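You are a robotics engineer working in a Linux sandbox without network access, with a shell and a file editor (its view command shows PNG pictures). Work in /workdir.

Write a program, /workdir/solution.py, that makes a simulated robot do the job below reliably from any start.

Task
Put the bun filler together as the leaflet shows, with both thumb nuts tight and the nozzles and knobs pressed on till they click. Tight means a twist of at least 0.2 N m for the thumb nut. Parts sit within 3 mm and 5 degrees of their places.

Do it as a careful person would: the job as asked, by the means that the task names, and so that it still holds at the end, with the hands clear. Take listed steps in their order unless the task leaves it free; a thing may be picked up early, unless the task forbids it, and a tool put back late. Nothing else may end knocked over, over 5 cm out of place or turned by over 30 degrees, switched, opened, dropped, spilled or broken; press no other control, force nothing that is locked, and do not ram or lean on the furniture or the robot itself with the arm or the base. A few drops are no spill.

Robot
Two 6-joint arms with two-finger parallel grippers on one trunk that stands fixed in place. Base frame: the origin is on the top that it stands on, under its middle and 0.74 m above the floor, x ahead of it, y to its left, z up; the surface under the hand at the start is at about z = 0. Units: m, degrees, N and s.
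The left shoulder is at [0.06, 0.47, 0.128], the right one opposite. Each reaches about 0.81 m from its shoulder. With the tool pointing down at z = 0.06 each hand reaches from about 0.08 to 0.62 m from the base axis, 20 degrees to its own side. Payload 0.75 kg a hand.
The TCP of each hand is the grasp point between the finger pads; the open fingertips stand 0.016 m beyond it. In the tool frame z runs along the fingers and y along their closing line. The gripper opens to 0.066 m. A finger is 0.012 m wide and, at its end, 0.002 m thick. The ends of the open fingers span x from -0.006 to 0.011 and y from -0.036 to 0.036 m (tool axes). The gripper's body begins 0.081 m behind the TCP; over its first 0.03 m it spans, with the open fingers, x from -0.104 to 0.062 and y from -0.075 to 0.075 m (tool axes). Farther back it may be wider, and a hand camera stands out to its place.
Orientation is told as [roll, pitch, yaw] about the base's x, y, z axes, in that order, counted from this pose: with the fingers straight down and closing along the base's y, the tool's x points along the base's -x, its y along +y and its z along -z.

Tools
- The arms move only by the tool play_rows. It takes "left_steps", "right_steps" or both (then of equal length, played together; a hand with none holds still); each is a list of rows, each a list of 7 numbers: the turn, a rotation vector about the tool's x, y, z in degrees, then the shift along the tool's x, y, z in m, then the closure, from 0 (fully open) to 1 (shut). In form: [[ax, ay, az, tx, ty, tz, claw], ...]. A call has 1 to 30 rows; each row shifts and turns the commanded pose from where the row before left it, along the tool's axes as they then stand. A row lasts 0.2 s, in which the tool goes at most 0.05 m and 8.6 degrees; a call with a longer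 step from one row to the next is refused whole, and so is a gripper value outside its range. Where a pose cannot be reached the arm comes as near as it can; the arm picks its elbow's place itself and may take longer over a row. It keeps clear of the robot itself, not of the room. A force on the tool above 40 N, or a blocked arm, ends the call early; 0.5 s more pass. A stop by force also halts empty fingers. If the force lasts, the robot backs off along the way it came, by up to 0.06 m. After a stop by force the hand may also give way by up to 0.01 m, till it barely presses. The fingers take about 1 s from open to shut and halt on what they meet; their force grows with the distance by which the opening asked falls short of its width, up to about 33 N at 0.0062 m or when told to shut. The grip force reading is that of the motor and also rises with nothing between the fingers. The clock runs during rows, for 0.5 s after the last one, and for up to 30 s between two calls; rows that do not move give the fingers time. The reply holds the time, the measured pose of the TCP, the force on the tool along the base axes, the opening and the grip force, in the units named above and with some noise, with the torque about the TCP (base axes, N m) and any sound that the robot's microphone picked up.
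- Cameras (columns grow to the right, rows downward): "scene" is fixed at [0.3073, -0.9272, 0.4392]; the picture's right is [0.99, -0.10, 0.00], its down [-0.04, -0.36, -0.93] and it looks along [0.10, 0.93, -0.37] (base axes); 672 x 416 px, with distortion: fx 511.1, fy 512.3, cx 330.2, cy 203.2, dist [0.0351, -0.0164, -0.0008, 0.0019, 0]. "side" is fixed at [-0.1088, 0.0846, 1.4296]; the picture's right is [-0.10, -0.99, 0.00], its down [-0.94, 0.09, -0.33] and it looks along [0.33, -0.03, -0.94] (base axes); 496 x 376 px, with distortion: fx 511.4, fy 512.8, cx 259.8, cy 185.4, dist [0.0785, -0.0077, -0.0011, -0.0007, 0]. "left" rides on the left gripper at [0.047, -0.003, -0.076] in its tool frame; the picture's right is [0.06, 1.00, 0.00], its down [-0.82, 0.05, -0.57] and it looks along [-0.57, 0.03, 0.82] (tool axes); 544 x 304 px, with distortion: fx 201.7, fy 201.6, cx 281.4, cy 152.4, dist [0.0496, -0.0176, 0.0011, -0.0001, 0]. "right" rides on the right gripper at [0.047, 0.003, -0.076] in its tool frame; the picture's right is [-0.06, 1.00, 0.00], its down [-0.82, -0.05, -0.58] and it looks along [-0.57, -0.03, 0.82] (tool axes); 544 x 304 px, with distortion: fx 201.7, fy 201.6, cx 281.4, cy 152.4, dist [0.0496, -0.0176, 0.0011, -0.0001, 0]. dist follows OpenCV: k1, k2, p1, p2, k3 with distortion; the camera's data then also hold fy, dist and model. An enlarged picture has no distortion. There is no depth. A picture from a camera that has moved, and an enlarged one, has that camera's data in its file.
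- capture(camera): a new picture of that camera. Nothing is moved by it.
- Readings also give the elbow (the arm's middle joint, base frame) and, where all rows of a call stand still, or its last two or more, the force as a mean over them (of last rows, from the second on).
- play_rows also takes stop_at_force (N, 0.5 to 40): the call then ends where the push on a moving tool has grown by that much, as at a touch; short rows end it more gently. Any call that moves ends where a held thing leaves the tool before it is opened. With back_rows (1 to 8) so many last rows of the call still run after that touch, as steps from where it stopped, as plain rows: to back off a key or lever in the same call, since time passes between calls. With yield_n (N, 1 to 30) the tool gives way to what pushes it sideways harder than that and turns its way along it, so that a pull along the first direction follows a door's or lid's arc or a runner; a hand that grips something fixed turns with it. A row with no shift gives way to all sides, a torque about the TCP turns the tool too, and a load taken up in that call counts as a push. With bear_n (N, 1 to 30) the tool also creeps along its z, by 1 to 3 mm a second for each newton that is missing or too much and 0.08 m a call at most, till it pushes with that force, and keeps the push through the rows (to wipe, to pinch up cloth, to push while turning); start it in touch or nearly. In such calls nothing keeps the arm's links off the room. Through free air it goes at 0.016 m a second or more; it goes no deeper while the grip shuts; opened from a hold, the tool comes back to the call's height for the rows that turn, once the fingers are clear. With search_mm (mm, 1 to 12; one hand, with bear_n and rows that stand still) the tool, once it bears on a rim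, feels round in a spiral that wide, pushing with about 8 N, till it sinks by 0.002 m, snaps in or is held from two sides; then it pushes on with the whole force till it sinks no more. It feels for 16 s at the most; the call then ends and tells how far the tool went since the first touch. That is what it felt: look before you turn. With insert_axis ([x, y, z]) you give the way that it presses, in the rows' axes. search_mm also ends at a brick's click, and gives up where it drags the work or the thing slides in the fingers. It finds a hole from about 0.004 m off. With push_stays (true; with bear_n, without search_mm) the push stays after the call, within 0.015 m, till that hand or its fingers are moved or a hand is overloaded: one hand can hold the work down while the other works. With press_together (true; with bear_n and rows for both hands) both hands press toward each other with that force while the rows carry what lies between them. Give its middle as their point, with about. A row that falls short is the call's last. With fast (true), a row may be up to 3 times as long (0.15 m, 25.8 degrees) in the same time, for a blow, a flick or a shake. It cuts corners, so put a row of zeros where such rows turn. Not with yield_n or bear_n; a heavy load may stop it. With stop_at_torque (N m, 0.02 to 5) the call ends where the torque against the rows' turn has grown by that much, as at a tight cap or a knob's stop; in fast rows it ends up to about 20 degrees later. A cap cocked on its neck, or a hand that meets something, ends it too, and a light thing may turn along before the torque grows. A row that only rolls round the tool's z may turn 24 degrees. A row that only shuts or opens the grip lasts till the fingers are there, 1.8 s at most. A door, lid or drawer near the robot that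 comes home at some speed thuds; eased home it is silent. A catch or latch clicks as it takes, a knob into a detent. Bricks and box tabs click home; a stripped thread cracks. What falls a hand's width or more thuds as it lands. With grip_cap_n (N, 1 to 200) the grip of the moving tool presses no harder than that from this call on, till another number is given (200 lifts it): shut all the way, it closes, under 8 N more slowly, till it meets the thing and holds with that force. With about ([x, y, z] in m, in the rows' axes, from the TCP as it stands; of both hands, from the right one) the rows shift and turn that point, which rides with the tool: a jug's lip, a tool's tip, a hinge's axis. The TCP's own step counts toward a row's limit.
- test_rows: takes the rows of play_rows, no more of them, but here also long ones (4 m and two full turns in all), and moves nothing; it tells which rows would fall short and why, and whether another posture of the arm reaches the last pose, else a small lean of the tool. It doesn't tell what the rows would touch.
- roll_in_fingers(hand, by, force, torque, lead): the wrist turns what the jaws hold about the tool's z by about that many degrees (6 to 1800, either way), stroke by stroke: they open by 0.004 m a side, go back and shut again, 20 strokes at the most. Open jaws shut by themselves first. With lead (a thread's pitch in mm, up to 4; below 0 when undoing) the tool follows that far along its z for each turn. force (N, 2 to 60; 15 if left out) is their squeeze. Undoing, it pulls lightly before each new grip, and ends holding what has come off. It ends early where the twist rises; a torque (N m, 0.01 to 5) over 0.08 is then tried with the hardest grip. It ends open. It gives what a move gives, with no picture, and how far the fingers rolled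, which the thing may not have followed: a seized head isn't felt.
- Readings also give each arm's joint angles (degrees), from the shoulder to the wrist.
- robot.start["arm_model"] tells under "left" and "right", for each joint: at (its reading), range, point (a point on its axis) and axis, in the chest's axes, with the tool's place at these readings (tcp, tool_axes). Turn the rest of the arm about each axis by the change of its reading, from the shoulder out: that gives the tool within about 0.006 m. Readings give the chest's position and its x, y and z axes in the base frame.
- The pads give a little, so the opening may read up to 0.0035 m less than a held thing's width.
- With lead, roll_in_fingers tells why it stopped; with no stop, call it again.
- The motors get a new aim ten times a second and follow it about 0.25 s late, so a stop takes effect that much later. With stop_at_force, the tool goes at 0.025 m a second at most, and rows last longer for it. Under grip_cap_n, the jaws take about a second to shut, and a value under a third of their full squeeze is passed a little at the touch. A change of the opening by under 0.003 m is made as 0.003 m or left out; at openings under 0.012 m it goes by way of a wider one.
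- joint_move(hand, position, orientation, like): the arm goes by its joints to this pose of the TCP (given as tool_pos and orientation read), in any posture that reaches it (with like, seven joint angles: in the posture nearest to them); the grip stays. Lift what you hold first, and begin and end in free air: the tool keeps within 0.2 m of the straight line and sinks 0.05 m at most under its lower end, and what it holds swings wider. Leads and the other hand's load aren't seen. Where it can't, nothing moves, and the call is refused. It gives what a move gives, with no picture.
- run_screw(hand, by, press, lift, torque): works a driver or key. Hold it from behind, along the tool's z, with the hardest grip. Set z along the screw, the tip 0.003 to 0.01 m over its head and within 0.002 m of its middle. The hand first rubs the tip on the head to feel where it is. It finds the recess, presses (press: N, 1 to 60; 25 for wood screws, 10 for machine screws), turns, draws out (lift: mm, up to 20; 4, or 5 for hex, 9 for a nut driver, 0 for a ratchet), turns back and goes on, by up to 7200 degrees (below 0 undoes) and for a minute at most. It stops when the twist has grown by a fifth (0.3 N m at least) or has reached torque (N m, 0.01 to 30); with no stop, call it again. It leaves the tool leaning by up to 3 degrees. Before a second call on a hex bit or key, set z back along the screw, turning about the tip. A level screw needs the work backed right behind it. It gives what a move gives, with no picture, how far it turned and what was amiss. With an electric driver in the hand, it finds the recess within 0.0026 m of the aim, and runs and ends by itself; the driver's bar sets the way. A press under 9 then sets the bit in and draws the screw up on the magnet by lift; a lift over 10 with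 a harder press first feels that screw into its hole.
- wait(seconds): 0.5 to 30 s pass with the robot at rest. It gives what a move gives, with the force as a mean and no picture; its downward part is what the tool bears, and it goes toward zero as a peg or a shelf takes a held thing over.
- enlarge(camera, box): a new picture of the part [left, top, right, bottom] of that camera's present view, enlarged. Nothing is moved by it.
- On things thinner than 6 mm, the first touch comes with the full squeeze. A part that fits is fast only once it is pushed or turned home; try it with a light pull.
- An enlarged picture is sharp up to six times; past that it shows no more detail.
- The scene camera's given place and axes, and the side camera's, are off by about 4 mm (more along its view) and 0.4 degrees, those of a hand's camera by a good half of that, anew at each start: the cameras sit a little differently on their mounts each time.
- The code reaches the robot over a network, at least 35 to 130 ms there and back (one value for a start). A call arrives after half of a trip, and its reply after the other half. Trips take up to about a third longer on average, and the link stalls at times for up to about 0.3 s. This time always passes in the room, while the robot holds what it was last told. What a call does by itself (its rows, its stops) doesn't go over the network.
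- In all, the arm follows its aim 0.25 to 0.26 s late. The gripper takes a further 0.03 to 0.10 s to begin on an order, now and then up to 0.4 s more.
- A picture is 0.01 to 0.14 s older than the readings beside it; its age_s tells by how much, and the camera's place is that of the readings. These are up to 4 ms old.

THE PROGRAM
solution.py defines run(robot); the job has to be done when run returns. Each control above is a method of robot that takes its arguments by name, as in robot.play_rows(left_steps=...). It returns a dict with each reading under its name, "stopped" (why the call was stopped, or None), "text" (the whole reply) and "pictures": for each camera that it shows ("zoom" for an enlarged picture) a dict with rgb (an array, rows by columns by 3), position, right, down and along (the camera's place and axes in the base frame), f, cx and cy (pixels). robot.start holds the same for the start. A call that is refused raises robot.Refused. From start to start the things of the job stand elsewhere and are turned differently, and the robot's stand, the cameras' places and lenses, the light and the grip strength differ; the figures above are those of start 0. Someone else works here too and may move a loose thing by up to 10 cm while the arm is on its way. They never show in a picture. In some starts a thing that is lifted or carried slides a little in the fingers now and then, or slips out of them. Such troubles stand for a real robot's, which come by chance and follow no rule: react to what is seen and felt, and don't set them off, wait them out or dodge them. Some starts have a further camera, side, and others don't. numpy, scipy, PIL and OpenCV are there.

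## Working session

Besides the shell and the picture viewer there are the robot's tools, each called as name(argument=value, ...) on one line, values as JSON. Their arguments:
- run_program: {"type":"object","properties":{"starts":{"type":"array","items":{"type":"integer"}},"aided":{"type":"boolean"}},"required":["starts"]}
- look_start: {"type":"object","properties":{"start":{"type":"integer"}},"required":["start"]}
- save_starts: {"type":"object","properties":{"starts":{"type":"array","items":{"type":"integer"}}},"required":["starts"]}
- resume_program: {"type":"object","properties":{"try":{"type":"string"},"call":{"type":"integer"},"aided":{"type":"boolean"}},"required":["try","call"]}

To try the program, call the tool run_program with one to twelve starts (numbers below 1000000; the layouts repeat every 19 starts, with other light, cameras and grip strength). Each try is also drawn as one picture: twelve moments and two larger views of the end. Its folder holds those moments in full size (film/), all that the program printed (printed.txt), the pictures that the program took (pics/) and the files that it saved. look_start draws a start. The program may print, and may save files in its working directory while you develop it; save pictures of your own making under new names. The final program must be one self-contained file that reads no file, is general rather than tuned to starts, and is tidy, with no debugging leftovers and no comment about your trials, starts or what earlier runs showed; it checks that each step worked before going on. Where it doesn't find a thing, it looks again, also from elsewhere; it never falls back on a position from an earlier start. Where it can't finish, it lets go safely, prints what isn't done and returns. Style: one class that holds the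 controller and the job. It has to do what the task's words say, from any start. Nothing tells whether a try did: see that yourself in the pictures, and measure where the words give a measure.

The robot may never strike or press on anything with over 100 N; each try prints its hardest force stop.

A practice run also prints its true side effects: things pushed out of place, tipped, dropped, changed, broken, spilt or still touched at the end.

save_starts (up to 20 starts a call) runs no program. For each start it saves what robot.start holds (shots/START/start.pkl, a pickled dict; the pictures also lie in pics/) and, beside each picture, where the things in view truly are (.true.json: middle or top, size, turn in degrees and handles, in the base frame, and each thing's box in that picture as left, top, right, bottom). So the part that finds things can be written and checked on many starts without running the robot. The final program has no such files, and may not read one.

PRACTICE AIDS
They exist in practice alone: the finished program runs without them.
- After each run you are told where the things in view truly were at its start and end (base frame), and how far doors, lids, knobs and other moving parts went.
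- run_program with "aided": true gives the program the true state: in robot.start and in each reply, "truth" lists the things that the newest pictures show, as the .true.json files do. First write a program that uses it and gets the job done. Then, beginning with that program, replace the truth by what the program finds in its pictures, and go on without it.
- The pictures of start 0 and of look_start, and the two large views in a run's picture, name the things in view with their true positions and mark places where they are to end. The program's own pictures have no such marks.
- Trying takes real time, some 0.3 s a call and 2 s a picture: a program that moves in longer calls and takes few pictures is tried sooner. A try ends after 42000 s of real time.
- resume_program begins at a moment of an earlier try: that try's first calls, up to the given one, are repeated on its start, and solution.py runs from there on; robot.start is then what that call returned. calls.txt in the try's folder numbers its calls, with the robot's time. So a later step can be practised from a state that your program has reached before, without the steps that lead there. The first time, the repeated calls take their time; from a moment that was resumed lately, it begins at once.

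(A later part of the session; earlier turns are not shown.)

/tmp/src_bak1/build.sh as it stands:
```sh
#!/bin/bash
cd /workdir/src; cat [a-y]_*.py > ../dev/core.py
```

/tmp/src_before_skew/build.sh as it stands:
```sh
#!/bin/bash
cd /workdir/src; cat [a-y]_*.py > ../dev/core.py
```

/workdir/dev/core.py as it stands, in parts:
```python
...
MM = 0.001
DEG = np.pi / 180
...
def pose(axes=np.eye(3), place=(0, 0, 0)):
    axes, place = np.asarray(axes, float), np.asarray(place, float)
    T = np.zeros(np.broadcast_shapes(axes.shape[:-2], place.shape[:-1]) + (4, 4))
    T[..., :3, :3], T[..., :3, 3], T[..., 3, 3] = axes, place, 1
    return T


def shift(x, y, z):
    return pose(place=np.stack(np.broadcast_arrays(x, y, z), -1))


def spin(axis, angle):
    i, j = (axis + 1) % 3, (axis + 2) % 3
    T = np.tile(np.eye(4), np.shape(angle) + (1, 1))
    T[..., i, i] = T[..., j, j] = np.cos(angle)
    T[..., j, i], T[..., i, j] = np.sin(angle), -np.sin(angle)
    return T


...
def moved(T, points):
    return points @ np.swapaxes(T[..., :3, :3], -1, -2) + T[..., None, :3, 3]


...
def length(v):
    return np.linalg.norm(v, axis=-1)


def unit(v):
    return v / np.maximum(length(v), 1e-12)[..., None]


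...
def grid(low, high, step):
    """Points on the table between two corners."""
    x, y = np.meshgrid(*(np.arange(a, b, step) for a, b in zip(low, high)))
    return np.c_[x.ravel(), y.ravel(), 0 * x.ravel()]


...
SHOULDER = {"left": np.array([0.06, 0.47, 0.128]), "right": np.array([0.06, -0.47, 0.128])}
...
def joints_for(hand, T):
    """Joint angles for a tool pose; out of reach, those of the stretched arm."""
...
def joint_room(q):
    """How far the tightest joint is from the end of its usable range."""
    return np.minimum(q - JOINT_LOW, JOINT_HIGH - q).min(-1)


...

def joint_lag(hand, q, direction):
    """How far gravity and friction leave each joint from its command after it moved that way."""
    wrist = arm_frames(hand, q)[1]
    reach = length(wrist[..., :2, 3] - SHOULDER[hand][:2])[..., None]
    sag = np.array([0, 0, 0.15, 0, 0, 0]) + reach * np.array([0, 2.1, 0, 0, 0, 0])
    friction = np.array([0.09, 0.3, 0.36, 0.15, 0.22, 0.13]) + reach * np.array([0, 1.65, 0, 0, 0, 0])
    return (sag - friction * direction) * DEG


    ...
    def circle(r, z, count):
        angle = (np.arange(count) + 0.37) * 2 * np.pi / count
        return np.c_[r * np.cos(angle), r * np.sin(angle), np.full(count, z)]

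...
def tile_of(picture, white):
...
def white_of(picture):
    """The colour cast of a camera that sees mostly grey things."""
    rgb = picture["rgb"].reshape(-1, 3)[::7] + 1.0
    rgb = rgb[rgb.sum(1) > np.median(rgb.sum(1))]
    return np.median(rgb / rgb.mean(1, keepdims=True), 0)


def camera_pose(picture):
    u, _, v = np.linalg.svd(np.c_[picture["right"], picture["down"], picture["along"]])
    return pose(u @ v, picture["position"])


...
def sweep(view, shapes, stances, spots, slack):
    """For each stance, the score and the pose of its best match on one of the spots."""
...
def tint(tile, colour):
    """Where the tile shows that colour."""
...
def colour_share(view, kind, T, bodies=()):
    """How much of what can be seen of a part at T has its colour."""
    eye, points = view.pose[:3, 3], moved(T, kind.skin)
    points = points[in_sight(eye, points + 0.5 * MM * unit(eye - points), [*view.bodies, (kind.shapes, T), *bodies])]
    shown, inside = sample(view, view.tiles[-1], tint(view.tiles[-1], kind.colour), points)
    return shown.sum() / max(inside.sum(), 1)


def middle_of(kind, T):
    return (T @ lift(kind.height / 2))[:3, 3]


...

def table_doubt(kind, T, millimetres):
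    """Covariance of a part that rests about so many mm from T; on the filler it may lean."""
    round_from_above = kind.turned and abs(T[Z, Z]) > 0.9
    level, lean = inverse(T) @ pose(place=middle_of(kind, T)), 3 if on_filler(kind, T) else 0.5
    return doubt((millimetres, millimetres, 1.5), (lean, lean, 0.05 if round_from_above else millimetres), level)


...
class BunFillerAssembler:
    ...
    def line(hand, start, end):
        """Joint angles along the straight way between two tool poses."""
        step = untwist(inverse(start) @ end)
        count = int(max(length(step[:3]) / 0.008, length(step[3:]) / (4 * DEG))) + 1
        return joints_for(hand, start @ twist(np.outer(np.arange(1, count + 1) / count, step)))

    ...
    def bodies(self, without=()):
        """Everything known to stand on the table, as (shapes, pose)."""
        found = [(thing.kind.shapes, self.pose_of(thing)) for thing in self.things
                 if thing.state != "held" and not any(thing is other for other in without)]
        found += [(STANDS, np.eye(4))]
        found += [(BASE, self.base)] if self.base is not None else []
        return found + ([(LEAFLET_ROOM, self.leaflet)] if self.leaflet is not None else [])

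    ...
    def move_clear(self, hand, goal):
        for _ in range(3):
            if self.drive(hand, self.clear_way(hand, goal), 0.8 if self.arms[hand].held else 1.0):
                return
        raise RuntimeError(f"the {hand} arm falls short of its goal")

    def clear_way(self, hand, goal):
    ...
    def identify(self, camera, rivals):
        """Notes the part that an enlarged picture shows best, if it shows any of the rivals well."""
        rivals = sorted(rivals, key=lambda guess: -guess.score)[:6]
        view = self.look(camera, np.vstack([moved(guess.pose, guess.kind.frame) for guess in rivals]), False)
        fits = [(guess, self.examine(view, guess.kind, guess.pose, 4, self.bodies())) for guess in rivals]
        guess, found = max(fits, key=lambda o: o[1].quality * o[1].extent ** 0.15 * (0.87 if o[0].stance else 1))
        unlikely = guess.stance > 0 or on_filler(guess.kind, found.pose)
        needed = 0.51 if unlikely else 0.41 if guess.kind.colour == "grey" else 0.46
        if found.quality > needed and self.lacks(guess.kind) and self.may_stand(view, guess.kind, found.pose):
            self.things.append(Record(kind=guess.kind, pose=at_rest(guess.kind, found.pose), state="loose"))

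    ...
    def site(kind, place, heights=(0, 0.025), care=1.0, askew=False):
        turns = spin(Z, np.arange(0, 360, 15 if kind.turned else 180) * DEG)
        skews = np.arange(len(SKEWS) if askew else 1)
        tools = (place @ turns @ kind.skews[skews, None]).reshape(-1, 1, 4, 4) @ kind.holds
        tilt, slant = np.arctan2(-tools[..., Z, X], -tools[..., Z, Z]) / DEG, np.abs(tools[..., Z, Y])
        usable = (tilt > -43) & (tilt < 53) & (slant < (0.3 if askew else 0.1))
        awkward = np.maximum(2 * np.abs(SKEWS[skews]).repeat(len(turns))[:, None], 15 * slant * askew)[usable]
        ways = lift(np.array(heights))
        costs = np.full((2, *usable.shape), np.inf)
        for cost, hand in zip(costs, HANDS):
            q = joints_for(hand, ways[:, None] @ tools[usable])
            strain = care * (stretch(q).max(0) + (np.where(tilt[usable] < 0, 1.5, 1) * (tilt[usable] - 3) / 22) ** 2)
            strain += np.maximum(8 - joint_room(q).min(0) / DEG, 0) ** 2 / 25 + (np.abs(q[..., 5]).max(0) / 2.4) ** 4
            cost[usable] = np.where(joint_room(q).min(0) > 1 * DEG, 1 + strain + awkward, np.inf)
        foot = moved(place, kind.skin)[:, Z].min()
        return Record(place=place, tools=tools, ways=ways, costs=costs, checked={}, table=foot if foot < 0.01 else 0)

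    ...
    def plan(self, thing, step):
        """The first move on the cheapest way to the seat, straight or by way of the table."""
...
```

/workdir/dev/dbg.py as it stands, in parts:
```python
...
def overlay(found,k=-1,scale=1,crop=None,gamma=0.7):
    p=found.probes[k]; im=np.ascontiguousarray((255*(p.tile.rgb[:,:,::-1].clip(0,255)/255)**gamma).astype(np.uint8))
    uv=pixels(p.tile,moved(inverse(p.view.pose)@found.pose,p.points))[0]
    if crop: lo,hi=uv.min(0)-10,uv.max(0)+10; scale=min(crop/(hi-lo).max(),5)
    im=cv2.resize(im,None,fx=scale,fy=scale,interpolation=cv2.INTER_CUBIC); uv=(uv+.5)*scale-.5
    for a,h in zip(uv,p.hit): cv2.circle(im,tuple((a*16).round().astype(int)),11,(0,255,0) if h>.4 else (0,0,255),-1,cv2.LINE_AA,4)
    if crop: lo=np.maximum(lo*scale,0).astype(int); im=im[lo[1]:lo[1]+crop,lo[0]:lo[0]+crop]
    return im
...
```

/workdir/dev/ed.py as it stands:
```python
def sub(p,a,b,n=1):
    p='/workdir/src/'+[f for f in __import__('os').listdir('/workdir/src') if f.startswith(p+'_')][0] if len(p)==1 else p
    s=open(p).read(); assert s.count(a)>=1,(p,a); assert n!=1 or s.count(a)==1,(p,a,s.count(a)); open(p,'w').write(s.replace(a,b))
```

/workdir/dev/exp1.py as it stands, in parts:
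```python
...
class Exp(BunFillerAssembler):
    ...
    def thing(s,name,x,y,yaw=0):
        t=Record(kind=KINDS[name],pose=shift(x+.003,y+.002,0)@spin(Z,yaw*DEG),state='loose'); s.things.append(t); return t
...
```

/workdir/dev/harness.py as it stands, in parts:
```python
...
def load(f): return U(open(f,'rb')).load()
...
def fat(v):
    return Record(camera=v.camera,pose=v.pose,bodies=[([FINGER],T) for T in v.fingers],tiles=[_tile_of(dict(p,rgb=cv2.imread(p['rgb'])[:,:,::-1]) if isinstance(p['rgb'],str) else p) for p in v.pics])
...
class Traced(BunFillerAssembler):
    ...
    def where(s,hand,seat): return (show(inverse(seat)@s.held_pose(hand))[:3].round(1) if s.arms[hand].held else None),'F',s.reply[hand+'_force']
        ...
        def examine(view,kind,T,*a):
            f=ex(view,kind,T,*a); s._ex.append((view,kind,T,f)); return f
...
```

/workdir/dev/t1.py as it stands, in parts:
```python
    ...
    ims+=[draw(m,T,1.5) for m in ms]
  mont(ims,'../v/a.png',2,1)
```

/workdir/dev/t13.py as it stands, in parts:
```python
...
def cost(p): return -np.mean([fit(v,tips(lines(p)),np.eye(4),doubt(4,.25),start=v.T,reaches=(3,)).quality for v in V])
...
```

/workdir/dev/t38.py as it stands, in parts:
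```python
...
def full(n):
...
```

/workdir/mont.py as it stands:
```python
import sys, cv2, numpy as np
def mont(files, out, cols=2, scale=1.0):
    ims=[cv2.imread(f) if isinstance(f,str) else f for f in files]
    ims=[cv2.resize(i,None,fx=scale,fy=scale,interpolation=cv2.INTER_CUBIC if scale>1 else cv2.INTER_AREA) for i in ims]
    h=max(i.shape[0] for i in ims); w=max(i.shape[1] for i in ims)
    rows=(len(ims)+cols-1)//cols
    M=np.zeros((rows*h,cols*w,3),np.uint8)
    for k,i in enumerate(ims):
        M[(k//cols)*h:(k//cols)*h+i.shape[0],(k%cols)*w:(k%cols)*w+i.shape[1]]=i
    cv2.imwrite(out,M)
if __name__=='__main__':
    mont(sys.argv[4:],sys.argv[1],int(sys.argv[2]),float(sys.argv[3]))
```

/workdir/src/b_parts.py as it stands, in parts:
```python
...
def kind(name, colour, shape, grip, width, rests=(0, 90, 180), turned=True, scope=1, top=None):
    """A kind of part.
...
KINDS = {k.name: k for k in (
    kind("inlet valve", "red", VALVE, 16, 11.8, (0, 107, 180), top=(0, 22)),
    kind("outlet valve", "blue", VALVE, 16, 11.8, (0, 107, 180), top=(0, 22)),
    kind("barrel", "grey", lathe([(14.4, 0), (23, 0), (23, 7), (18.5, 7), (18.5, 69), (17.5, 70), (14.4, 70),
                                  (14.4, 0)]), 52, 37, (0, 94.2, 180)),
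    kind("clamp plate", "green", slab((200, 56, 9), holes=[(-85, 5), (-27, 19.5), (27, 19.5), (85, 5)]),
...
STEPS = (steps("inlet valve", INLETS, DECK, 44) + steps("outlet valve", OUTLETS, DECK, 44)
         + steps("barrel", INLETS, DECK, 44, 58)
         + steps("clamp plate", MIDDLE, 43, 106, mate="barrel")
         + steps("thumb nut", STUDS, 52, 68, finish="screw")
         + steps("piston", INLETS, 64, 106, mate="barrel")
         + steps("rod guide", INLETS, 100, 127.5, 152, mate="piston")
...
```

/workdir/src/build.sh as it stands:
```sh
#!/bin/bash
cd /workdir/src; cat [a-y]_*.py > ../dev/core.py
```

View /workdir/v/a.png

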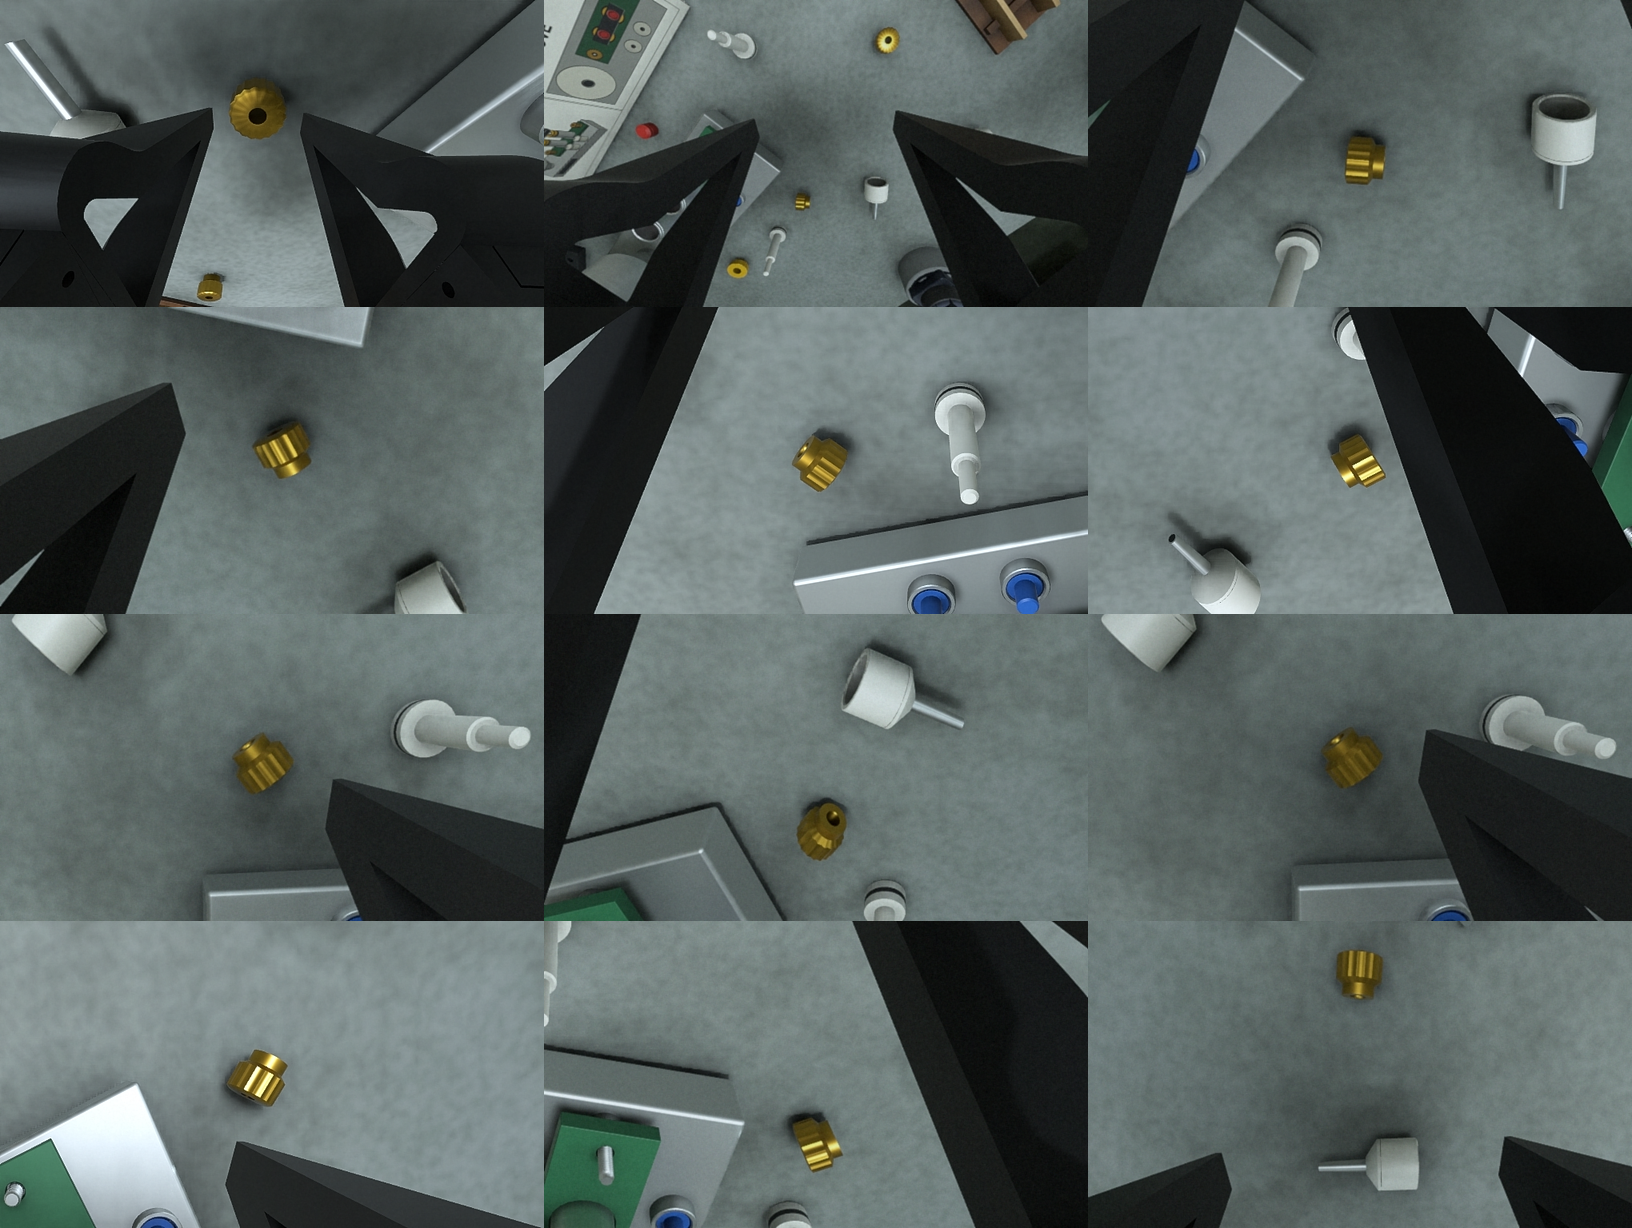

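```bash
cd /workdir; cat dev/dbg.py | head -60; cat dev/t47.py
```

```text
from core import *
import sys; sys.path.insert(0,'/workdir')
from mont import mont
np.set_printoptions(precision=2,suppress=True,linewidth=200)
def show(T): x=untwist(T); return np.r_[x[:3]/MM,x[3:]/DEG].round(2)
def overlay(found,k=-1,scale=1,crop=None,gamma=0.7):
    p=found.probes[k]; im=np.ascontiguousarray((255*(p.tile.rgb[:,:,::-1].clip(0,255)/255)**gamma).astype(np.uint8))
    uv=pixels(p.tile,moved(inverse(p.view.pose)@found.pose,p.points))[0]
    if crop: lo,hi=uv.min(0)-10,uv.max(0)+10; scale=min(crop/(hi-lo).max(),5)
    im=cv2.resize(im,None,fx=scale,fy=scale,interpolation=cv2.INTER_CUBIC); uv=(uv+.5)*scale-.5
    for a,h in zip(uv,p.hit): cv2.circle(im,tuple((a*16).round().astype(int)),11,(0,255,0) if h>.4 else (0,0,255),-1,cv2.LINE_AA,4)
    if crop: lo=np.maximum(lo*scale,0).astype(int); im=im[lo[1]:lo[1]+crop,lo[0]:lo[0]+crop]
    return im
def reading(r,h): return pose(Rotation.from_euler('xyz',r[h+'_orientation'],degrees=True).as_matrix(),r[h+'_tool_pos'])@DOWN
from harness import *
run=sys.argv[1]; d=load(f'/workdir/runs/{run}/ck_end.pkl'); st=d['st']
for i,v in enumerate(st['views']):
    for c in v['close']:
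        name,T,q,e,P=max(c['res'],key=lambda r:r[2])
        if c['ok'] or q>.33: print(i,c['ok'],name,'zz%.2f'%T[2,2],(middle_of(KINDS[name],P)/MM).round(),'q%.2f e%.0f'%(q,e),'s%.2f'%max(g.score for g in c['rivals']))
```

```bash
cd /workdir; cat > dev/t63.py <<'E'
from harness import *
import json
def pic(run,n):
    j=json.load(open(f'/workdir/runs/{run}/pics/{n:03d}_zoom.json')); j['rgb']=cv2.imread(f'/workdir/runs/{run}/pics/{n:03d}_zoom.png')[:,:,::-1]; return j
def view(run,n,white=None):
    j=pic(run,n); return Record(camera='left',pose=camera_pose(j),bodies=[],tiles=[core.tile_of(j,white_of(j))])
def blob(v,colour,z):
    t=v.tiles[0]; m=cv2.blur(tint(t,colour),(21,21)); y,x=np.unravel_index(m.argmax(),m.shape)
    ys,xs=np.nonzero(m>.5); k=np.hypot(ys-y,xs-x)<45; x,y=xs[k].mean(),ys[k].mean()
    d=v.pose[:3,:3]@np.r_[(np.array([x,y])-t.centre)/t.f,1]; return v.pose[:3,3]+d*(z-v.pose[2,3])/d[2]
if __name__=='__main__':
  k=KINDS['thumb nut']; ims=[]
  for n in (463,468,473,524,841,854,859,897,1003,1012,1118,1124,1128):
    v=view('048_start23',n); c=blob(v,'yellow',.0136); out=[]
    for st in k.stances:
        fs=[BunFillerAssembler.examine(v,k,shift(c[0],c[1],0)@spin(Z,a*DEG)@st,4,[]) for a in (range(0,360,15) if abs(st[2,2])<.9 else [0])]
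        f=max(fs,key=lambda f:f.quality); out.append(f)
    print(n,[(round(f.quality,2),round(f.extent),round(colour_share(v,k,f.pose),2)) for f in out],(c/MM).round(),out[1].pose[:3,2])
    ims.append(overlay(out[1],crop=300))
  for i,im in enumerate(ims): cv2.imwrite(f'/workdir/v/o{i:02d}.png',im)
E
cd dev; python t63.py; cd ..; python mont.py v/a.png 5 1 v/o0[0-9].png v/o1[0-2].png
```

```text
463 [(np.float64(0.22), 220, np.float64(0.72)), (np.float64(0.46), 212, np.float64(0.98)), (np.float64(0.25), 218, np.float64(0.79))] [291.  48.  14.] [0.84 0.54 0.01]
468 [(np.float64(0.19), 203, np.float64(0.59)), (np.float64(0.57), 202, np.float64(0.9)), (np.float64(0.2), 239, np.float64(0.71))] [276.  48.  14.] [ 0.84  0.55 -0.  ]
473 [(np.float64(0.28), 219, np.float64(0.67)), (np.float64(0.5), 226, np.float64(0.98)), (np.float64(0.27), 218, np.float64(0.84))] [267.  44.  14.] [ 0.75  0.66 -0.  ]
524 [(np.float64(0.23), 218, np.float64(0.71)), (np.float64(0.62), 199, np.float64(0.99)), (np.float64(0.23), 220, np.float64(0.6))] [278.  46.  14.] [ 0.76  0.65 -0.01]
841 [(np.float64(0.18), 183, np.float64(0.69)), (np.float64(0.44), 223, np.float64(0.99)), (np.float64(0.19), 204, np.float64(0.83))] [282.  33.  14.] [0.85 0.53 0.  ]
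854 [(np.float64(0.24), 218, np.float64(0.93)), (np.float64(0.65), 221, np.float64(0.99)), (np.float64(0.26), 226, np.float64(0.95))] [305.  27.  14.] [0.84 0.54 0.  ]
859 [(np.float64(0.21), 219, np.float64(0.56)), (np.float64(0.6), 172, np.float64(0.97)), (np.float64(0.27), 218, np.float64(0.6))] [276.  45.  14.] [ 0.75  0.67 -0.  ]
897 [(np.float64(0.24), 202, np.float64(0.99)), (np.float64(0.28), 214, np.float64(0.99)), (np.float64(0.15), 173, np.float64(0.9))] [261. 244.  14.] [ 0.96 -0.28  0.  ]
1003 [(np.float64(0.22), 206, np.float64(0.74)), (np.float64(0.42), 233, np.float64(0.99)), (np.float64(0.23), 243, np.float64(0.81))] [282.  31.  14.] [0.84 0.54 0.  ]
1012 [(np.float64(0.21), 223, np.float64(0.53)), (np.float64(0.59), 218, np.float64(0.88)), (np.float64(0.27), 216, np.float64(0.76))] [278.  34.  14.] [ 0.77  0.63 -0.01]
1118 [(np.float64(0.25), 200, np.float64(0.58)), (np.float64(0.55), 206, np.float64(0.86)), (np.float64(0.22), 237, np.float64(0.48))] [261.  24.  14.] [ 0.76  0.65 -0.01]
1124 [(np.float64(0.22), 218, np.float64(0.74)), (np.float64(0.53), 217, np.float64(0.92)), (np.float64(0.24), 227, np.float64(0.69))] [305.  51.  14.] [0.84 0.54 0.01]
1128 [(np.float64(0.26), 208, np.float64(0.68)), (np.float64(0.44), 231, np.float64(0.96)), (np.float64(0.23), 243, np.float64(0.73))] [277.  37.  14.] [0.84 0.54 0.  ]
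```

View /workdir/v/a.png

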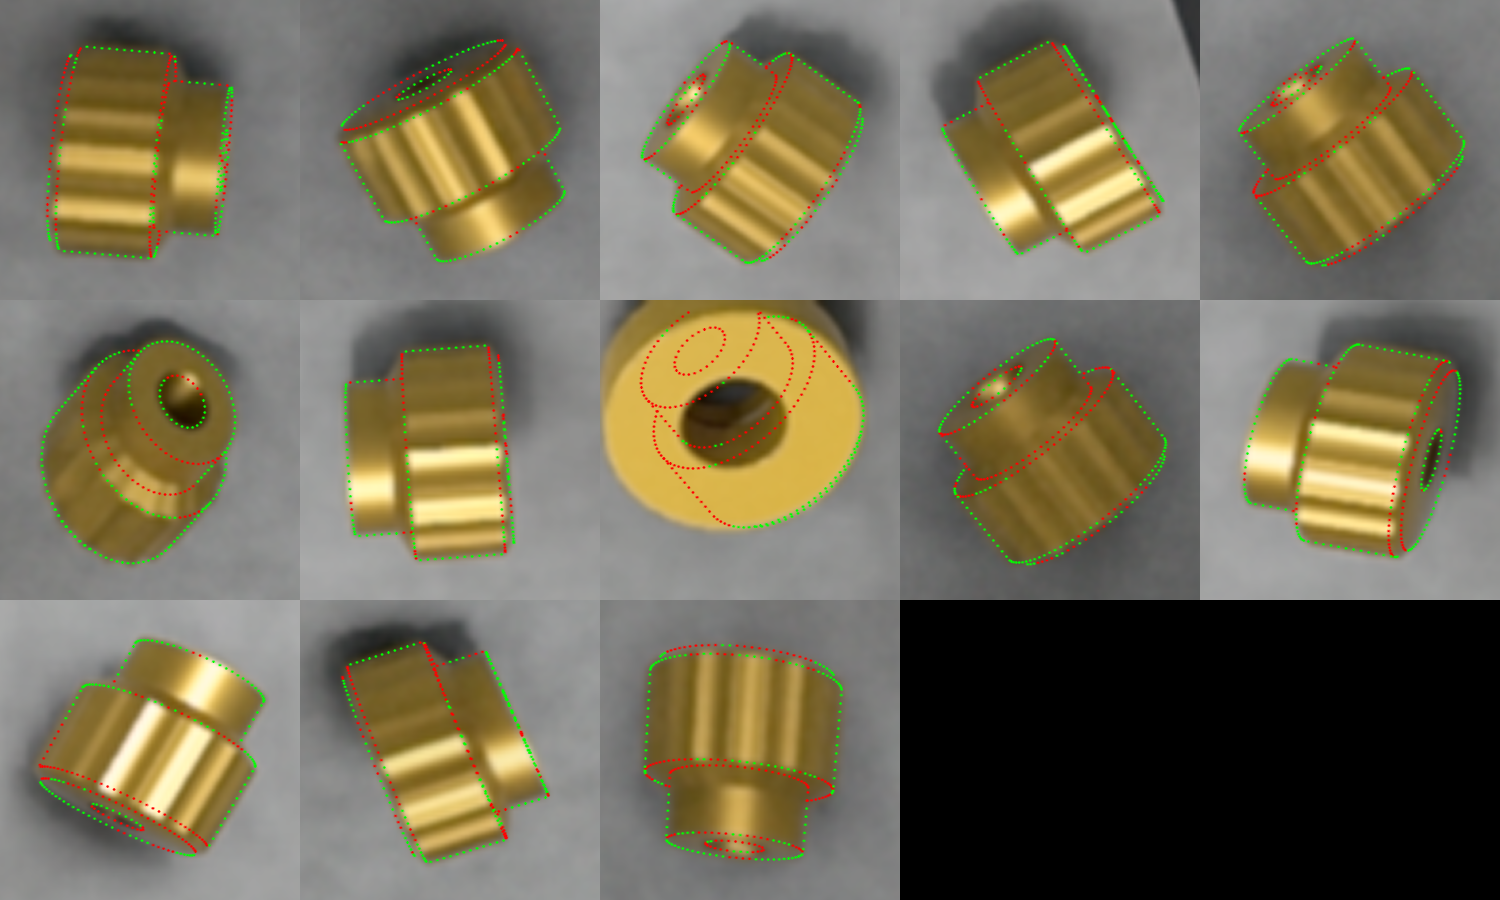

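```bash
cd /workdir/dev; cat t57.py; cat > t64.py <<'E'
from t57 import *
S=SHOULDER['right']*(1,1,0); T=np.array([T for m,T,w in B if not m])
im=np.full((700,1500,3),255,np.uint8)
for k,back in enumerate((35,50,65)):
    p=(moved(T,np.array([[0,0,-back]])*MM)[:,0]-S)/MM; R=length(p[:,:2]); az=np.arctan2(p[:,1],p[:,0])/DEG
    for r in range(100,261,20): cv2.line(im,(k*500+(r-80)*2,0),(k*500+(r-80)*2,700),(220,220,220)); cv2.putText(im,str(r),(k*500+(r-80)*2,690),0,.35,(0,0,0))
    for z in range(0,341,20): cv2.line(im,(k*500,680-2*z),(k*500+400,680-2*z),(220,220,220)); cv2.putText(im,str(z),(k*500,680-2*z),0,.35,(0,0,0))
    for r,z,a in zip(R,p[:,2],az): cv2.circle(im,(int(k*500+(r-80)*2),int(680-2*z)),2,(int(255*(1-abs(a-45)/55)),0,int(255*abs(a-45)/55)),-1)
cv2.imwrite('../v/a.png',im)
E
python t64.py | tail -3
```

```text
from core import *
import pickle,collections
D=pickle.load(open('/workdir/dev/body.pkl','rb')); B=[]; why=collections.Counter(); FREE=[]
for mast,Ts,tx in D:
    m=re.search(r"\(row (\d+): ([^;]*); short by ([\d.]+) m and ([\d.]+)",tx)
    if not m: why[mast,tx[:40]]+=1; FREE+=list(Ts[-1:]) if 'every' in tx else []; continue
    r=int(m[1]); why[mast,re.sub(r'\d','N',m[2]),r<=2]+=1
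    if r>2 and 'meet' in m[2]:
        i=r-2; f=np.clip(1-float(m[3])/.009,0,1); T=Ts[i].copy(); T[:3,3]=Ts[i-1][:3,3]*(1-f)+Ts[i][:3,3]*f
        B.append((mast,T,m[2]))
if __name__=='__main__':
    for k,v in why.items(): print(k,v)
    pts=hand_points(.033)
    for mast in (0,1):
        print('mast',mast); rows=[]
        for m,T,w in B:
            if m!=mast: continue
            c=moved(T,pts); g=np.min([s.distance(c) for s in STANDS],0); i=g.argmin(); q=joints_for('right',T)
            rows.append((g[i]/MM,*(pts[i]/MM),c[i,2]/MM,T[2,3]/MM,*(q[[2,4,5]]/DEG),length(T[:2,3]-SHOULDER['right'][:2]*(1-mast))/MM))
        rows=np.array(sorted(rows)); print(len(rows),np.percentile(rows[:,0],[0,10,25,50,75,90,100]).round())
        np.set_printoptions(suppress=True,linewidth=150); print(rows[::len(rows)//35].round())
```

View /workdir/v/a.png

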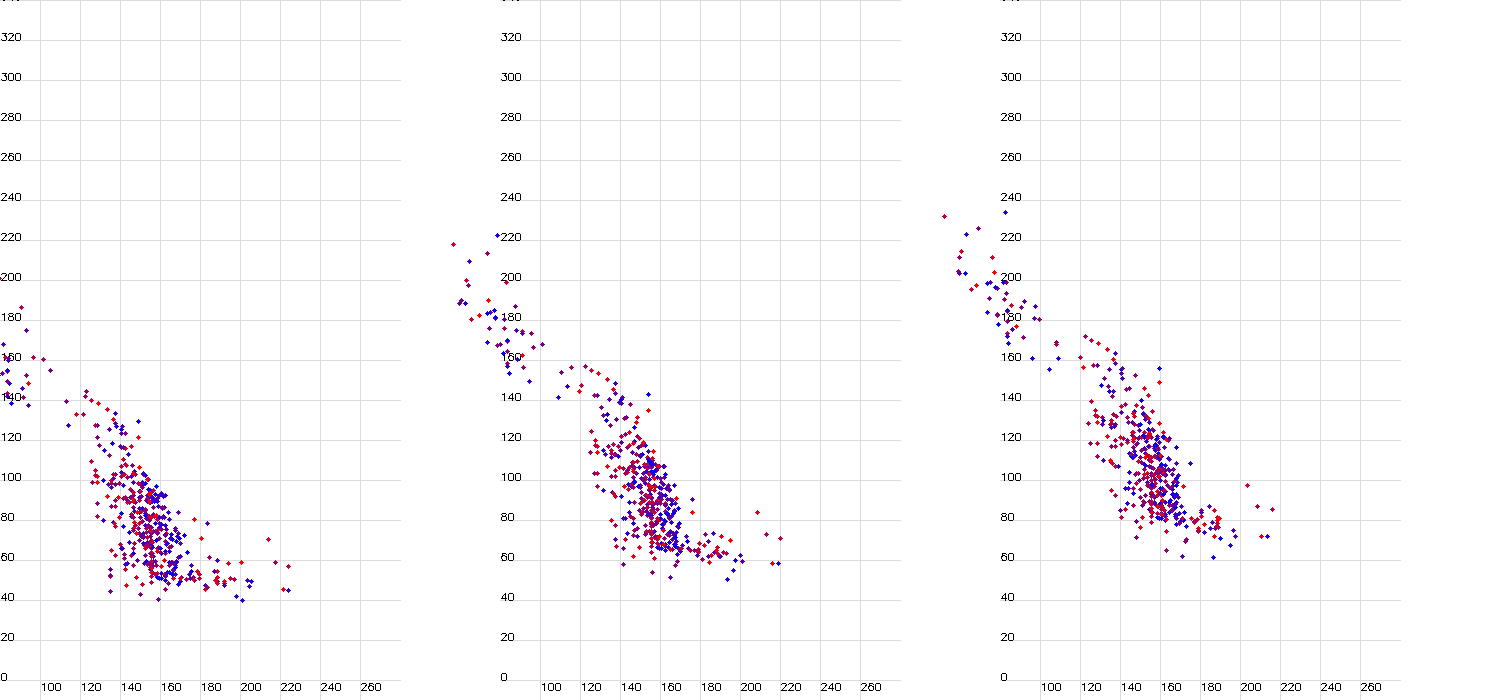

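```bash
cd /workdir/dev; cat > t64.py <<'E'
from t57 import *
S=SHOULDER['right']*(1,1,0); T=np.array([T for m,T,w in B if not m]); T=T[T[:,2,3]<.045]
print(len(T))
out=-(T[:,:2,2]*unit((T[:,:3,3]-S)[:,:2])).sum(1)
for backs in ((50,),(70,),(90,),(50,110),(50,140),(70,140),(30,140),(50,180)):
    p=(moved(T,np.array([[0,0,-b] for b in backs])*MM)-S)/MM; R=length(p[...,:2]).min(1)
    print(backs,np.percentile(R,[0,10,50,90,97,100]).round(),[np.percentile(R[(out>a)&(out<=b)],[10,50,90,100]).round().tolist() for a,b in ((.3,1),(.05,.3),(-.05,.05),(-.3,-.05),(-1,-.3))])
E
python t64.py; grep -n "out of reach" ../runs/048_start24/printed.txt | head -3; cat ../runs/048_start24/printed.txt
```

```text
215
(50,) [132. 147. 160. 185. 199. 220.] [[143.0, 155.0, 164.0, 165.0], [147.0, 159.0, 169.0, 185.0], [146.0, 158.0, 169.0, 189.0], [153.0, 168.0, 193.0, 220.0], [175.0, 194.0, 216.0, 219.0]]
(70,) [132. 149. 161. 184. 195. 215.] [[151.0, 165.0, 172.0, 176.0], [151.0, 162.0, 175.0, 188.0], [146.0, 159.0, 169.0, 189.0], [151.0, 166.0, 189.0, 215.0], [169.0, 186.0, 209.0, 212.0]]
(90,) [132. 147. 162. 183. 193. 210.] [[159.0, 174.0, 181.0, 188.0], [153.0, 165.0, 182.0, 191.0], [146.0, 159.0, 169.0, 189.0], [148.0, 163.0, 186.0, 210.0], [164.0, 177.0, 202.0, 205.0]]
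(50, 110) [132. 145. 159. 179. 189. 204.] [[143.0, 155.0, 164.0, 165.0], [147.0, 159.0, 169.0, 185.0], [146.0, 158.0, 169.0, 189.0], [144.0, 161.0, 184.0, 204.0], [156.0, 169.0, 195.0, 198.0]]
(50, 140) [132. 143. 158. 178. 187. 196.] [[143.0, 155.0, 164.0, 165.0], [147.0, 159.0, 169.0, 185.0], [146.0, 157.0, 169.0, 189.0], [139.0, 159.0, 181.0, 196.0], [144.0, 158.0, 185.0, 189.0]]
(70, 140) [132. 144. 159. 178. 188. 196.] [[151.0, 165.0, 172.0, 176.0], [151.0, 162.0, 175.0, 188.0], [146.0, 158.0, 169.0, 189.0], [139.0, 159.0, 181.0, 196.0], [144.0, 158.0, 185.0, 189.0]]
(30, 140) [132. 141. 156. 176. 187. 196.] [[136.0, 147.0, 156.0, 157.0], [141.0, 155.0, 166.0, 182.0], [146.0, 157.0, 168.0, 189.0], [139.0, 159.0, 181.0, 196.0], [144.0, 158.0, 185.0, 189.0]]
(50, 180) [124. 141. 157. 175. 183. 194.] [[143.0, 155.0, 164.0, 165.0], [147.0, 159.0, 169.0, 185.0], [146.0, 157.0, 169.0, 189.0], [132.0, 156.0, 179.0, 194.0], [129.0, 148.0, 171.0, 177.0]]
Setback: the right hand does not get to its place
Setback: the right arm falls short of its goal
Setback: the right arm falls short of its goal
Setback: the right arm falls short of its goal
Setback: the right arm falls short of its goal
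Setback: the right arm falls short of its goal
Setback: the right arm falls short of its goal
Setback: the right arm falls short of its goal
Setback: the right arm falls short of its goal
Setback: the right arm falls short of its goal
Not fitted: knob, nozzle, nozzle, lid
```

```bash
cd /workdir; cat > /tmp/e.py <<'E'
from ed import sub
sub('a','''def joint_lag(hand''','''def crowding(hand, T):
    """A cost for a low hand so near its own shoulder that the robot may refuse to take it there."""
    spine = moved(T, np.array([(0, 0, -0.05), (0, 0, -0.14)])) - SHOULDER[hand]
    return (np.maximum(0.178 - length(spine[..., :2]).min(-1), 0) / 0.008) ** 2


def joint_lag(hand''')
sub('g','''            cost[usable] = np.where(joint_room(q).min(0) > 1 * DEG, 1 + strain + awkward, np.inf)''',
'''            strain += crowding(hand, tools[usable])
            cost[usable] = np.where(joint_room(q).min(0) > 1 * DEG, 1 + strain + awkward, np.inf)''')
sub('d','''                return
        raise RuntimeError(f"the {hand} arm falls short of its goal")''','''                return
        self.mishaps.append((hand, joints_for(hand, goal)))
        raise RuntimeError(f"the {hand} arm falls short of its goal")''')
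sub('c','''def table_doubt(''','''def best_heading(view, guess):
    """The pose of a part that has fallen over, turned on its spot as an enlarged view shows it best."""
    if guess.stance == 0 or abs(guess.pose[Z, Z]) > 0.9:
        return guess.pose
    turned = spin(Z, np.arange(0, 360, 10) * DEG) @ pose(place=-guess.middle) @ guess.pose
    return sweep(view, guess.kind.shapes, turned, guess.middle + grid((-6, -6), (7, 7), 1.5) * MM, 2)[0][1]


def table_doubt(''')
sub('f','''        fits = [(guess, self.examine(view, guess.kind, guess.pose, 4, self.bodies())) for guess in rivals]''',
'''        fits = [(guess, self.examine(view, guess.kind, best_heading(view, guess), 4, self.bodies()))
                for guess in rivals]''')
E
PYTHONPATH=dev:$PYTHONPATH python /tmp/e.py; bash src/build.sh; cat > dev/t65.py <<'E'
from t63 import *
k=KINDS['thumb nut']; rng=np.random.default_rng(0)
for n in (463,468,473,524,841,854,859,1003,1012,1118,1124,1128):
    v=view('048_start23',n); c=blob(v,'yellow',.0136); out=[]; t=time.time()
    for _ in range(4):
        T=shift(*(c[:2]+rng.uniform(-4,4,2)*MM),0)@spin(Z,rng.uniform(0,6.3))@k.stances[1]
        g=Record(kind=k,pose=T,stance=1,middle=middle_of(k,T))
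        out.append('%.2f/%.2f'%tuple(BunFillerAssembler.examine(v,k,P,4,[]).quality for P in (T,best_heading(v,g))))
    print(n,out,round(time.time()-t,1))
E
cd dev; python t65.py
```

```text
463 ['0.42/0.31', '0.17/0.28', '0.28/0.25', '0.17/0.30'] 1.0
468 ['0.12/0.57', '0.27/0.57', '0.54/0.57', '0.16/0.57'] 0.9
473 ['0.19/0.25', '0.29/0.24', '0.50/0.23', '0.25/0.24'] 1.3
524 ['0.16/0.26', '0.23/0.26', '0.27/0.22', '0.37/0.26'] 1.4
841 ['0.20/0.44', '0.44/0.26', '0.10/0.44', '0.43/0.23'] 1.2
854 ['0.66/0.66', '0.26/0.66', '0.20/0.65', '0.21/0.66'] 1.2
859 ['0.20/0.30', '0.16/0.30', '0.20/0.27', '0.21/0.28'] 1.2
1003 ['0.12/0.42', '0.09/0.42', '0.11/0.42', '0.12/0.42'] 1.2
1012 ['0.23/0.31', '0.31/0.31', '0.31/0.23', '0.23/0.31'] 0.9
1118 ['0.35/0.22', '0.19/0.22', '0.21/0.23', '0.53/0.55'] 0.9
1124 ['0.17/0.26', '0.19/0.26', '0.50/0.22', '0.29/0.26'] 1.3
1128 ['0.23/0.43', '0.26/0.28', '0.27/0.28', '0.40/0.44'] 1.2
```

```bash
cd /workdir/dev; cat > t65.py <<'E'
from t63 import *
k=KINDS['thumb nut']; rng=np.random.default_rng(0)
for n in (463,468,473,524,841,854,859,1003,1012,1118,1124,1128):
    v=view('048_start23',n); c=blob(v,'yellow',.0136); out=[]; t=time.time()
    T=shift(*(c[:2]+rng.uniform(-3,3,2)*MM),0)@spin(Z,rng.uniform(0,6.3))@k.stances[1]; m=middle_of(k,T)
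    turned = spin(Z, np.arange(0, 360, 15) * DEG) @ pose(place=-m) @ T
    for slack in (1,3):
      r=sweep(v,k.shapes,turned,m+grid((-6,-6),(7,7),1.5)*MM,slack)
      print(n,slack,' '.join('%.2f:%d:%.2f'%(s,np.arctan2(P[1,2],P[0,2])/DEG,BunFillerAssembler.examine(v,k,P,4,[]).quality) for s,P in r[:8]))
E
python t65.py
```

```text
463 1 0.55:29:0.45 0.55:-60:0.29 0.51:-45:0.29 0.51:134:0.20 0.49:-75:0.24 0.48:119:0.20 0.43:104:0.21 0.40:-30:0.20
463 3 0.64:-60:0.26 0.61:134:0.20 0.59:119:0.20 0.59:-75:0.24 0.58:-45:0.29 0.54:104:0.21 0.50:29:0.45 0.49:149:0.19
468 1 0.60:29:0.57 0.47:149:0.23 0.46:-60:0.27 0.45:119:0.21 0.43:44:0.57 0.43:134:0.20 0.37:-45:0.26 0.36:-75:0.27
468 3 0.60:29:0.57 0.54:149:0.23 0.53:134:0.19 0.52:-60:0.27 0.52:44:0.57 0.52:119:0.21 0.47:-75:0.27 0.45:104:0.23
473 1 0.54:136:0.21 0.51:-43:0.23 0.50:151:0.22 0.50:46:0.50 0.49:121:0.26 0.46:-28:0.22 0.46:-58:0.26 0.43:31:0.49
473 3 0.60:136:0.21 0.59:151:0.22 0.56:-43:0.23 0.56:121:0.26 0.55:-58:0.26 0.54:-28:0.23 0.51:166:0.25 0.51:-73:0.20
524 1 0.54:120:0.22 0.53:45:0.62 0.52:135:0.28 0.50:30:0.57 0.49:-59:0.22 0.46:-44:0.25 0.44:150:0.24 0.44:105:0.21
524 3 0.63:120:0.22 0.59:135:0.28 0.59:-59:0.22 0.57:105:0.21 0.53:-44:0.25 0.52:45:0.62 0.51:150:0.24 0.50:30:0.57
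841 1 0.48:38:0.44 0.43:128:0.24 0.43:-51:0.22 0.43:113:0.19 0.42:-66:0.28 0.41:23:0.44 0.36:-81:0.13 0.36:98:0.16
841 3 0.52:113:0.19 0.52:-51:0.22 0.51:-66:0.28 0.49:38:0.44 0.49:128:0.24 0.44:23:0.44 0.44:98:0.18 0.44:-81:0.14
854 1 0.68:30:0.66 0.59:-134:0.27 0.58:-119:0.29 0.58:45:0.65 0.55:-149:0.42 0.53:-104:0.29 0.51:-164:0.28 0.51:135:0.19
854 3 0.69:30:0.66 0.67:45:0.65 0.66:-134:0.27 0.66:-149:0.26 0.63:-119:0.30 0.61:-164:0.28 0.60:15:0.64 0.59:-104:0.27
859 1 0.55:130:0.30 0.54:-49:0.27 0.52:115:0.30 0.51:40:0.59 0.49:-64:0.22 0.45:145:0.29 0.42:25:0.42 0.42:-79:0.22
859 3 0.62:130:0.29 0.60:115:0.30 0.59:-49:0.27 0.58:-64:0.22 0.53:145:0.29 0.49:40:0.59 0.48:100:0.25 0.48:-34:0.27
1003 1 0.46:38:0.42 0.42:23:0.42 0.40:128:0.21 0.40:113:0.20 0.39:-51:0.25 0.39:-66:0.22 0.33:-36:0.19 0.32:83:0.16
1003 3 0.50:113:0.20 0.49:128:0.21 0.49:-51:0.25 0.47:38:0.42 0.46:23:0.42 0.45:-66:0.22 0.43:143:0.14 0.43:98:0.16
1012 1 0.56:134:0.26 0.55:44:0.59 0.53:119:0.29 0.53:-60:0.29 0.49:-75:0.31 0.48:-45:0.23 0.46:29:0.59 0.45:104:0.29
1012 3 0.64:134:0.22 0.62:-60:0.29 0.61:-75:0.31 0.61:119:0.29 0.55:44:0.59 0.54:89:0.30 0.54:104:0.28 0.52:-45:0.23
1118 1 0.58:39:0.55 0.54:144:0.23 0.53:-65:0.27 0.53:-140:0.35 0.52:-50:0.31 0.51:129:0.25 0.45:114:0.27 0.44:159:0.25
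1118 3 0.60:144:0.23 0.59:39:0.55 0.58:-50:0.31 0.58:129:0.25 0.58:-65:0.31 0.53:159:0.26 0.53:-140:0.35 0.53:114:0.27
1124 1 0.56:-56:0.26 0.54:33:0.51 0.51:123:0.20 0.49:-41:0.19 0.48:138:0.19 0.47:-71:0.25 0.47:-146:0.38 0.41:-86:0.22
1124 3 0.64:-56:0.26 0.59:123:0.20 0.57:-41:0.20 0.55:-71:0.25 0.54:138:0.19 0.48:33:0.51 0.47:-86:0.22 0.47:108:0.19
1128 1 0.49:111:0.24 0.48:36:0.43 0.47:126:0.30 0.46:-53:0.34 0.43:-68:0.32 0.40:96:0.21 0.39:-83:0.16 0.38:141:0.24
1128 3 0.55:-53:0.34 0.54:111:0.24 0.53:126:0.30 0.51:-68:0.33 0.51:36:0.43 0.49:-83:0.17 0.48:96:0.21 0.48:141:0.23
```

```bash
cd /workdir; cat > /tmp/e.py <<'E'
from ed import sub
sub('c','''def best_heading(view, guess):
    """The pose of a part that has fallen over, turned on its spot as an enlarged view shows it best."""
    if guess.stance == 0 or abs(guess.pose[Z, Z]) > 0.9:
        return guess.pose
    turned = spin(Z, np.arange(0, 360, 10) * DEG) @ pose(place=-guess.middle) @ guess.pose
    return sweep(view, guess.kind.shapes, turned, guess.middle + grid((-6, -6), (7, 7), 1.5) * MM, 2)[0][1]
''','''def variants(guess):
    """The poses that a guess stands for: a wide view does not tell which way a small fallen part points."""
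    fallen = guess.kind.height < 0.03 and abs(guess.pose[Z, Z]) < 0.9
    turns = spin(Z, np.arange(0, 360, 24 if fallen else 360) * DEG)
    return pose(place=guess.middle) @ turns @ pose(place=-guess.middle) @ guess.pose
''')
sub('f','''        fits = [(guess, self.examine(view, guess.kind, best_heading(view, guess), 4, self.bodies()))
                for guess in rivals]''','''        fits = [(guess, self.examine(view, guess.kind, T, 4, self.bodies()))
                for guess in rivals for T in variants(guess)]''')
E
PYTHONPATH=dev:$PYTHONPATH python /tmp/e.py; bash src/build.sh; cat > dev/t66.py <<'E'
from harness import *
for run in sys.argv[1:]:
  st=load(f'/workdir/runs/{run}/ck_search.pkl')['st']; s=BunFillerAssembler.__new__(BunFillerAssembler); t=time.time(); out=[]
  for v in st['views']:
    s.things=v['known']; s.base=v['base']; s.leaflet=v['leaflet']
    for c in v['close']:
        R=[g for g in sorted(c['rivals'],key=lambda g:-g.score)[:6] if len(variants(g))>1]
        if not R: continue
        view=fat(c['view']); name,T,q,e,P=max(c['res'],key=lambda r:r[2])
        new=max((s.examine(view,g.kind,T,4,s.bodies()).quality,g.kind.name) for g in R for T in variants(g))
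        out.append('%s%s %.2f|%.2f'%('' if c['ok'] else 'NO ',name[:6],q,new[0]))
  print(run,round(time.time()-t),out,flush=True)
E
cd dev; ls -d ../runs/04[5-7]*; python t66.py 047_start33 047_start51 & python t66.py 047_start36 047_start27; wait
```

```text
../runs/045_start29
../runs/045_start31
../runs/045_start38
../runs/046_start31
../runs/047_start27
../runs/047_start33
../runs/047_start36
../runs/047_start51
047_start36 39 ['inlet  0.74|0.26', 'thumb  0.72|0.44', 'knob 0.87|0.49', 'inlet  0.74|0.34', 'outlet 0.80|0.44', 'outlet 0.71|0.47', 'rod gu 0.81|0.26', 'thumb  0.68|0.40', 'rod gu 0.75|0.28', 'knob 0.87|0.29']
047_start27 31 ['rod gu 0.81|0.31', 'inlet  0.63|0.27', 'knob 0.86|0.63', 'knob 0.84|0.53', 'outlet 0.78|0.42', 'outlet 0.70|0.26', 'rod gu 0.83|0.45', 'inlet  0.79|0.34', 'thumb  0.52|0.21', 'NO rod gu 0.45|0.45', 'NO rod gu 0.43|0.43', 'thumb  0.58|0.20']Traceback (most recent call last):
  File "/workdir/dev/t66.py", line 3, in <module>
    st=load(f'/workdir/runs/{run}/ck_search.pkl')['st']; s=BunFillerAssembler.__new__(BunFillerAssembler); t=time.time(); out=[]
       ~~~~^^^^^^^^^^^^^^^^^^^^^^^^^^^^^^^^^^^^^^
  File "/workdir/dev/harness.py", line 25, in load
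    def load(f): return U(open(f,'rb')).load()
                          ~~~~^^^^^^^^
FileNotFoundError: [Errno 2] No such file or directory: '/workdir/runs/047_start33/ck_search.pkl'
```

```bash
cd /workdir/dev; ls ../runs/047_start33 | head -40; cat > t67.py <<'E'
from t38 import *
for n in map(int,sys.argv[1:]):
    s=full(n); out=[]
    for i,step in enumerate(STEPS):
        loose=[t for t in s.things if t.kind is step.kind and t.state=='loose']
        ms=[m for t in loose for m in [s.plan(t,step)] if m]
        if ms:
            m=min(ms,key=lambda m:m.cost); R=length((m.thing.pose[:3,3]-SHOULDER[m.hand])[:2])
            if R<.23: out.append(f'{i}:R{R/MM:.0f} c{m.cost:.1f} crowd{crowding(m.hand,m.take):.1f} out{(m.take[:2,2]@unit((m.take[:3,3]-SHOULDER[m.hand])[:2]))/DEG:.0f}{"" if m.place is None else "*"}')
            m.thing.state='seated'; m.thing.pose=step.seat
        else:
            if loose: out.append(f'{i}:NONE'); s.things=[t for t in s.things if t is not loose[0]]
            s.things.append(Record(kind=step.kind,state='seated',pose=step.seat))
    print(n,' | '.join(out),flush=True)
E
python t67.py 0 1 2 3 4 5 6 7 8 & python t67.py 9 10 11 12 13 14 15 16 17 18; wait
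```

```text
calls.txt
ck_bearings.pkl
dbg
film.png
log.txt
printed.txt
solution.py
texts.txt
9 10:R213 c5.3 crowd0.0 out15
0 5:R200 c4.2 crowd0.0 out5* | 9:R229 c4.4 crowd0.0 out20
10 6:R211 c6.7 crowd0.0 out0*
11 10:R186 c2.6 crowd0.0 out4
12 6:R199 c7.0 crowd0.0 out0* | 10:R211 c4.1 crowd0.0 out13
1 6:R193 c4.7 crowd0.0 out3*
13 10:R205 c2.5 crowd0.0 out5
2 6:R208 c6.5 crowd0.0 out5* | 16:R199 c25.1 crowd0.5 out-8*
14 12:R183 c4.5 crowd0.0 out3
3 6:R216 c4.6 crowd0.0 out0* | 12:R187 c3.1 crowd0.0 out5
15 16:R201 c17.5 crowd0.0 out-19*
4 4:R210 c2.0 crowd0.0 out5
16 3:R204 c3.7 crowd0.0 out0 | 7:R220 c4.0 crowd0.0 out15
5 
17 10:R200 c2.4 crowd0.0 out5
6 6:R217 c6.3 crowd0.0 out3
7 7:R221 c3.8 crowd0.0 out15
18 10:R190 c2.5 crowd0.0 out5 | 12:R193 c3.2 crowd0.0 out5
8 6:R224 c4.5 crowd0.0 out0*
```

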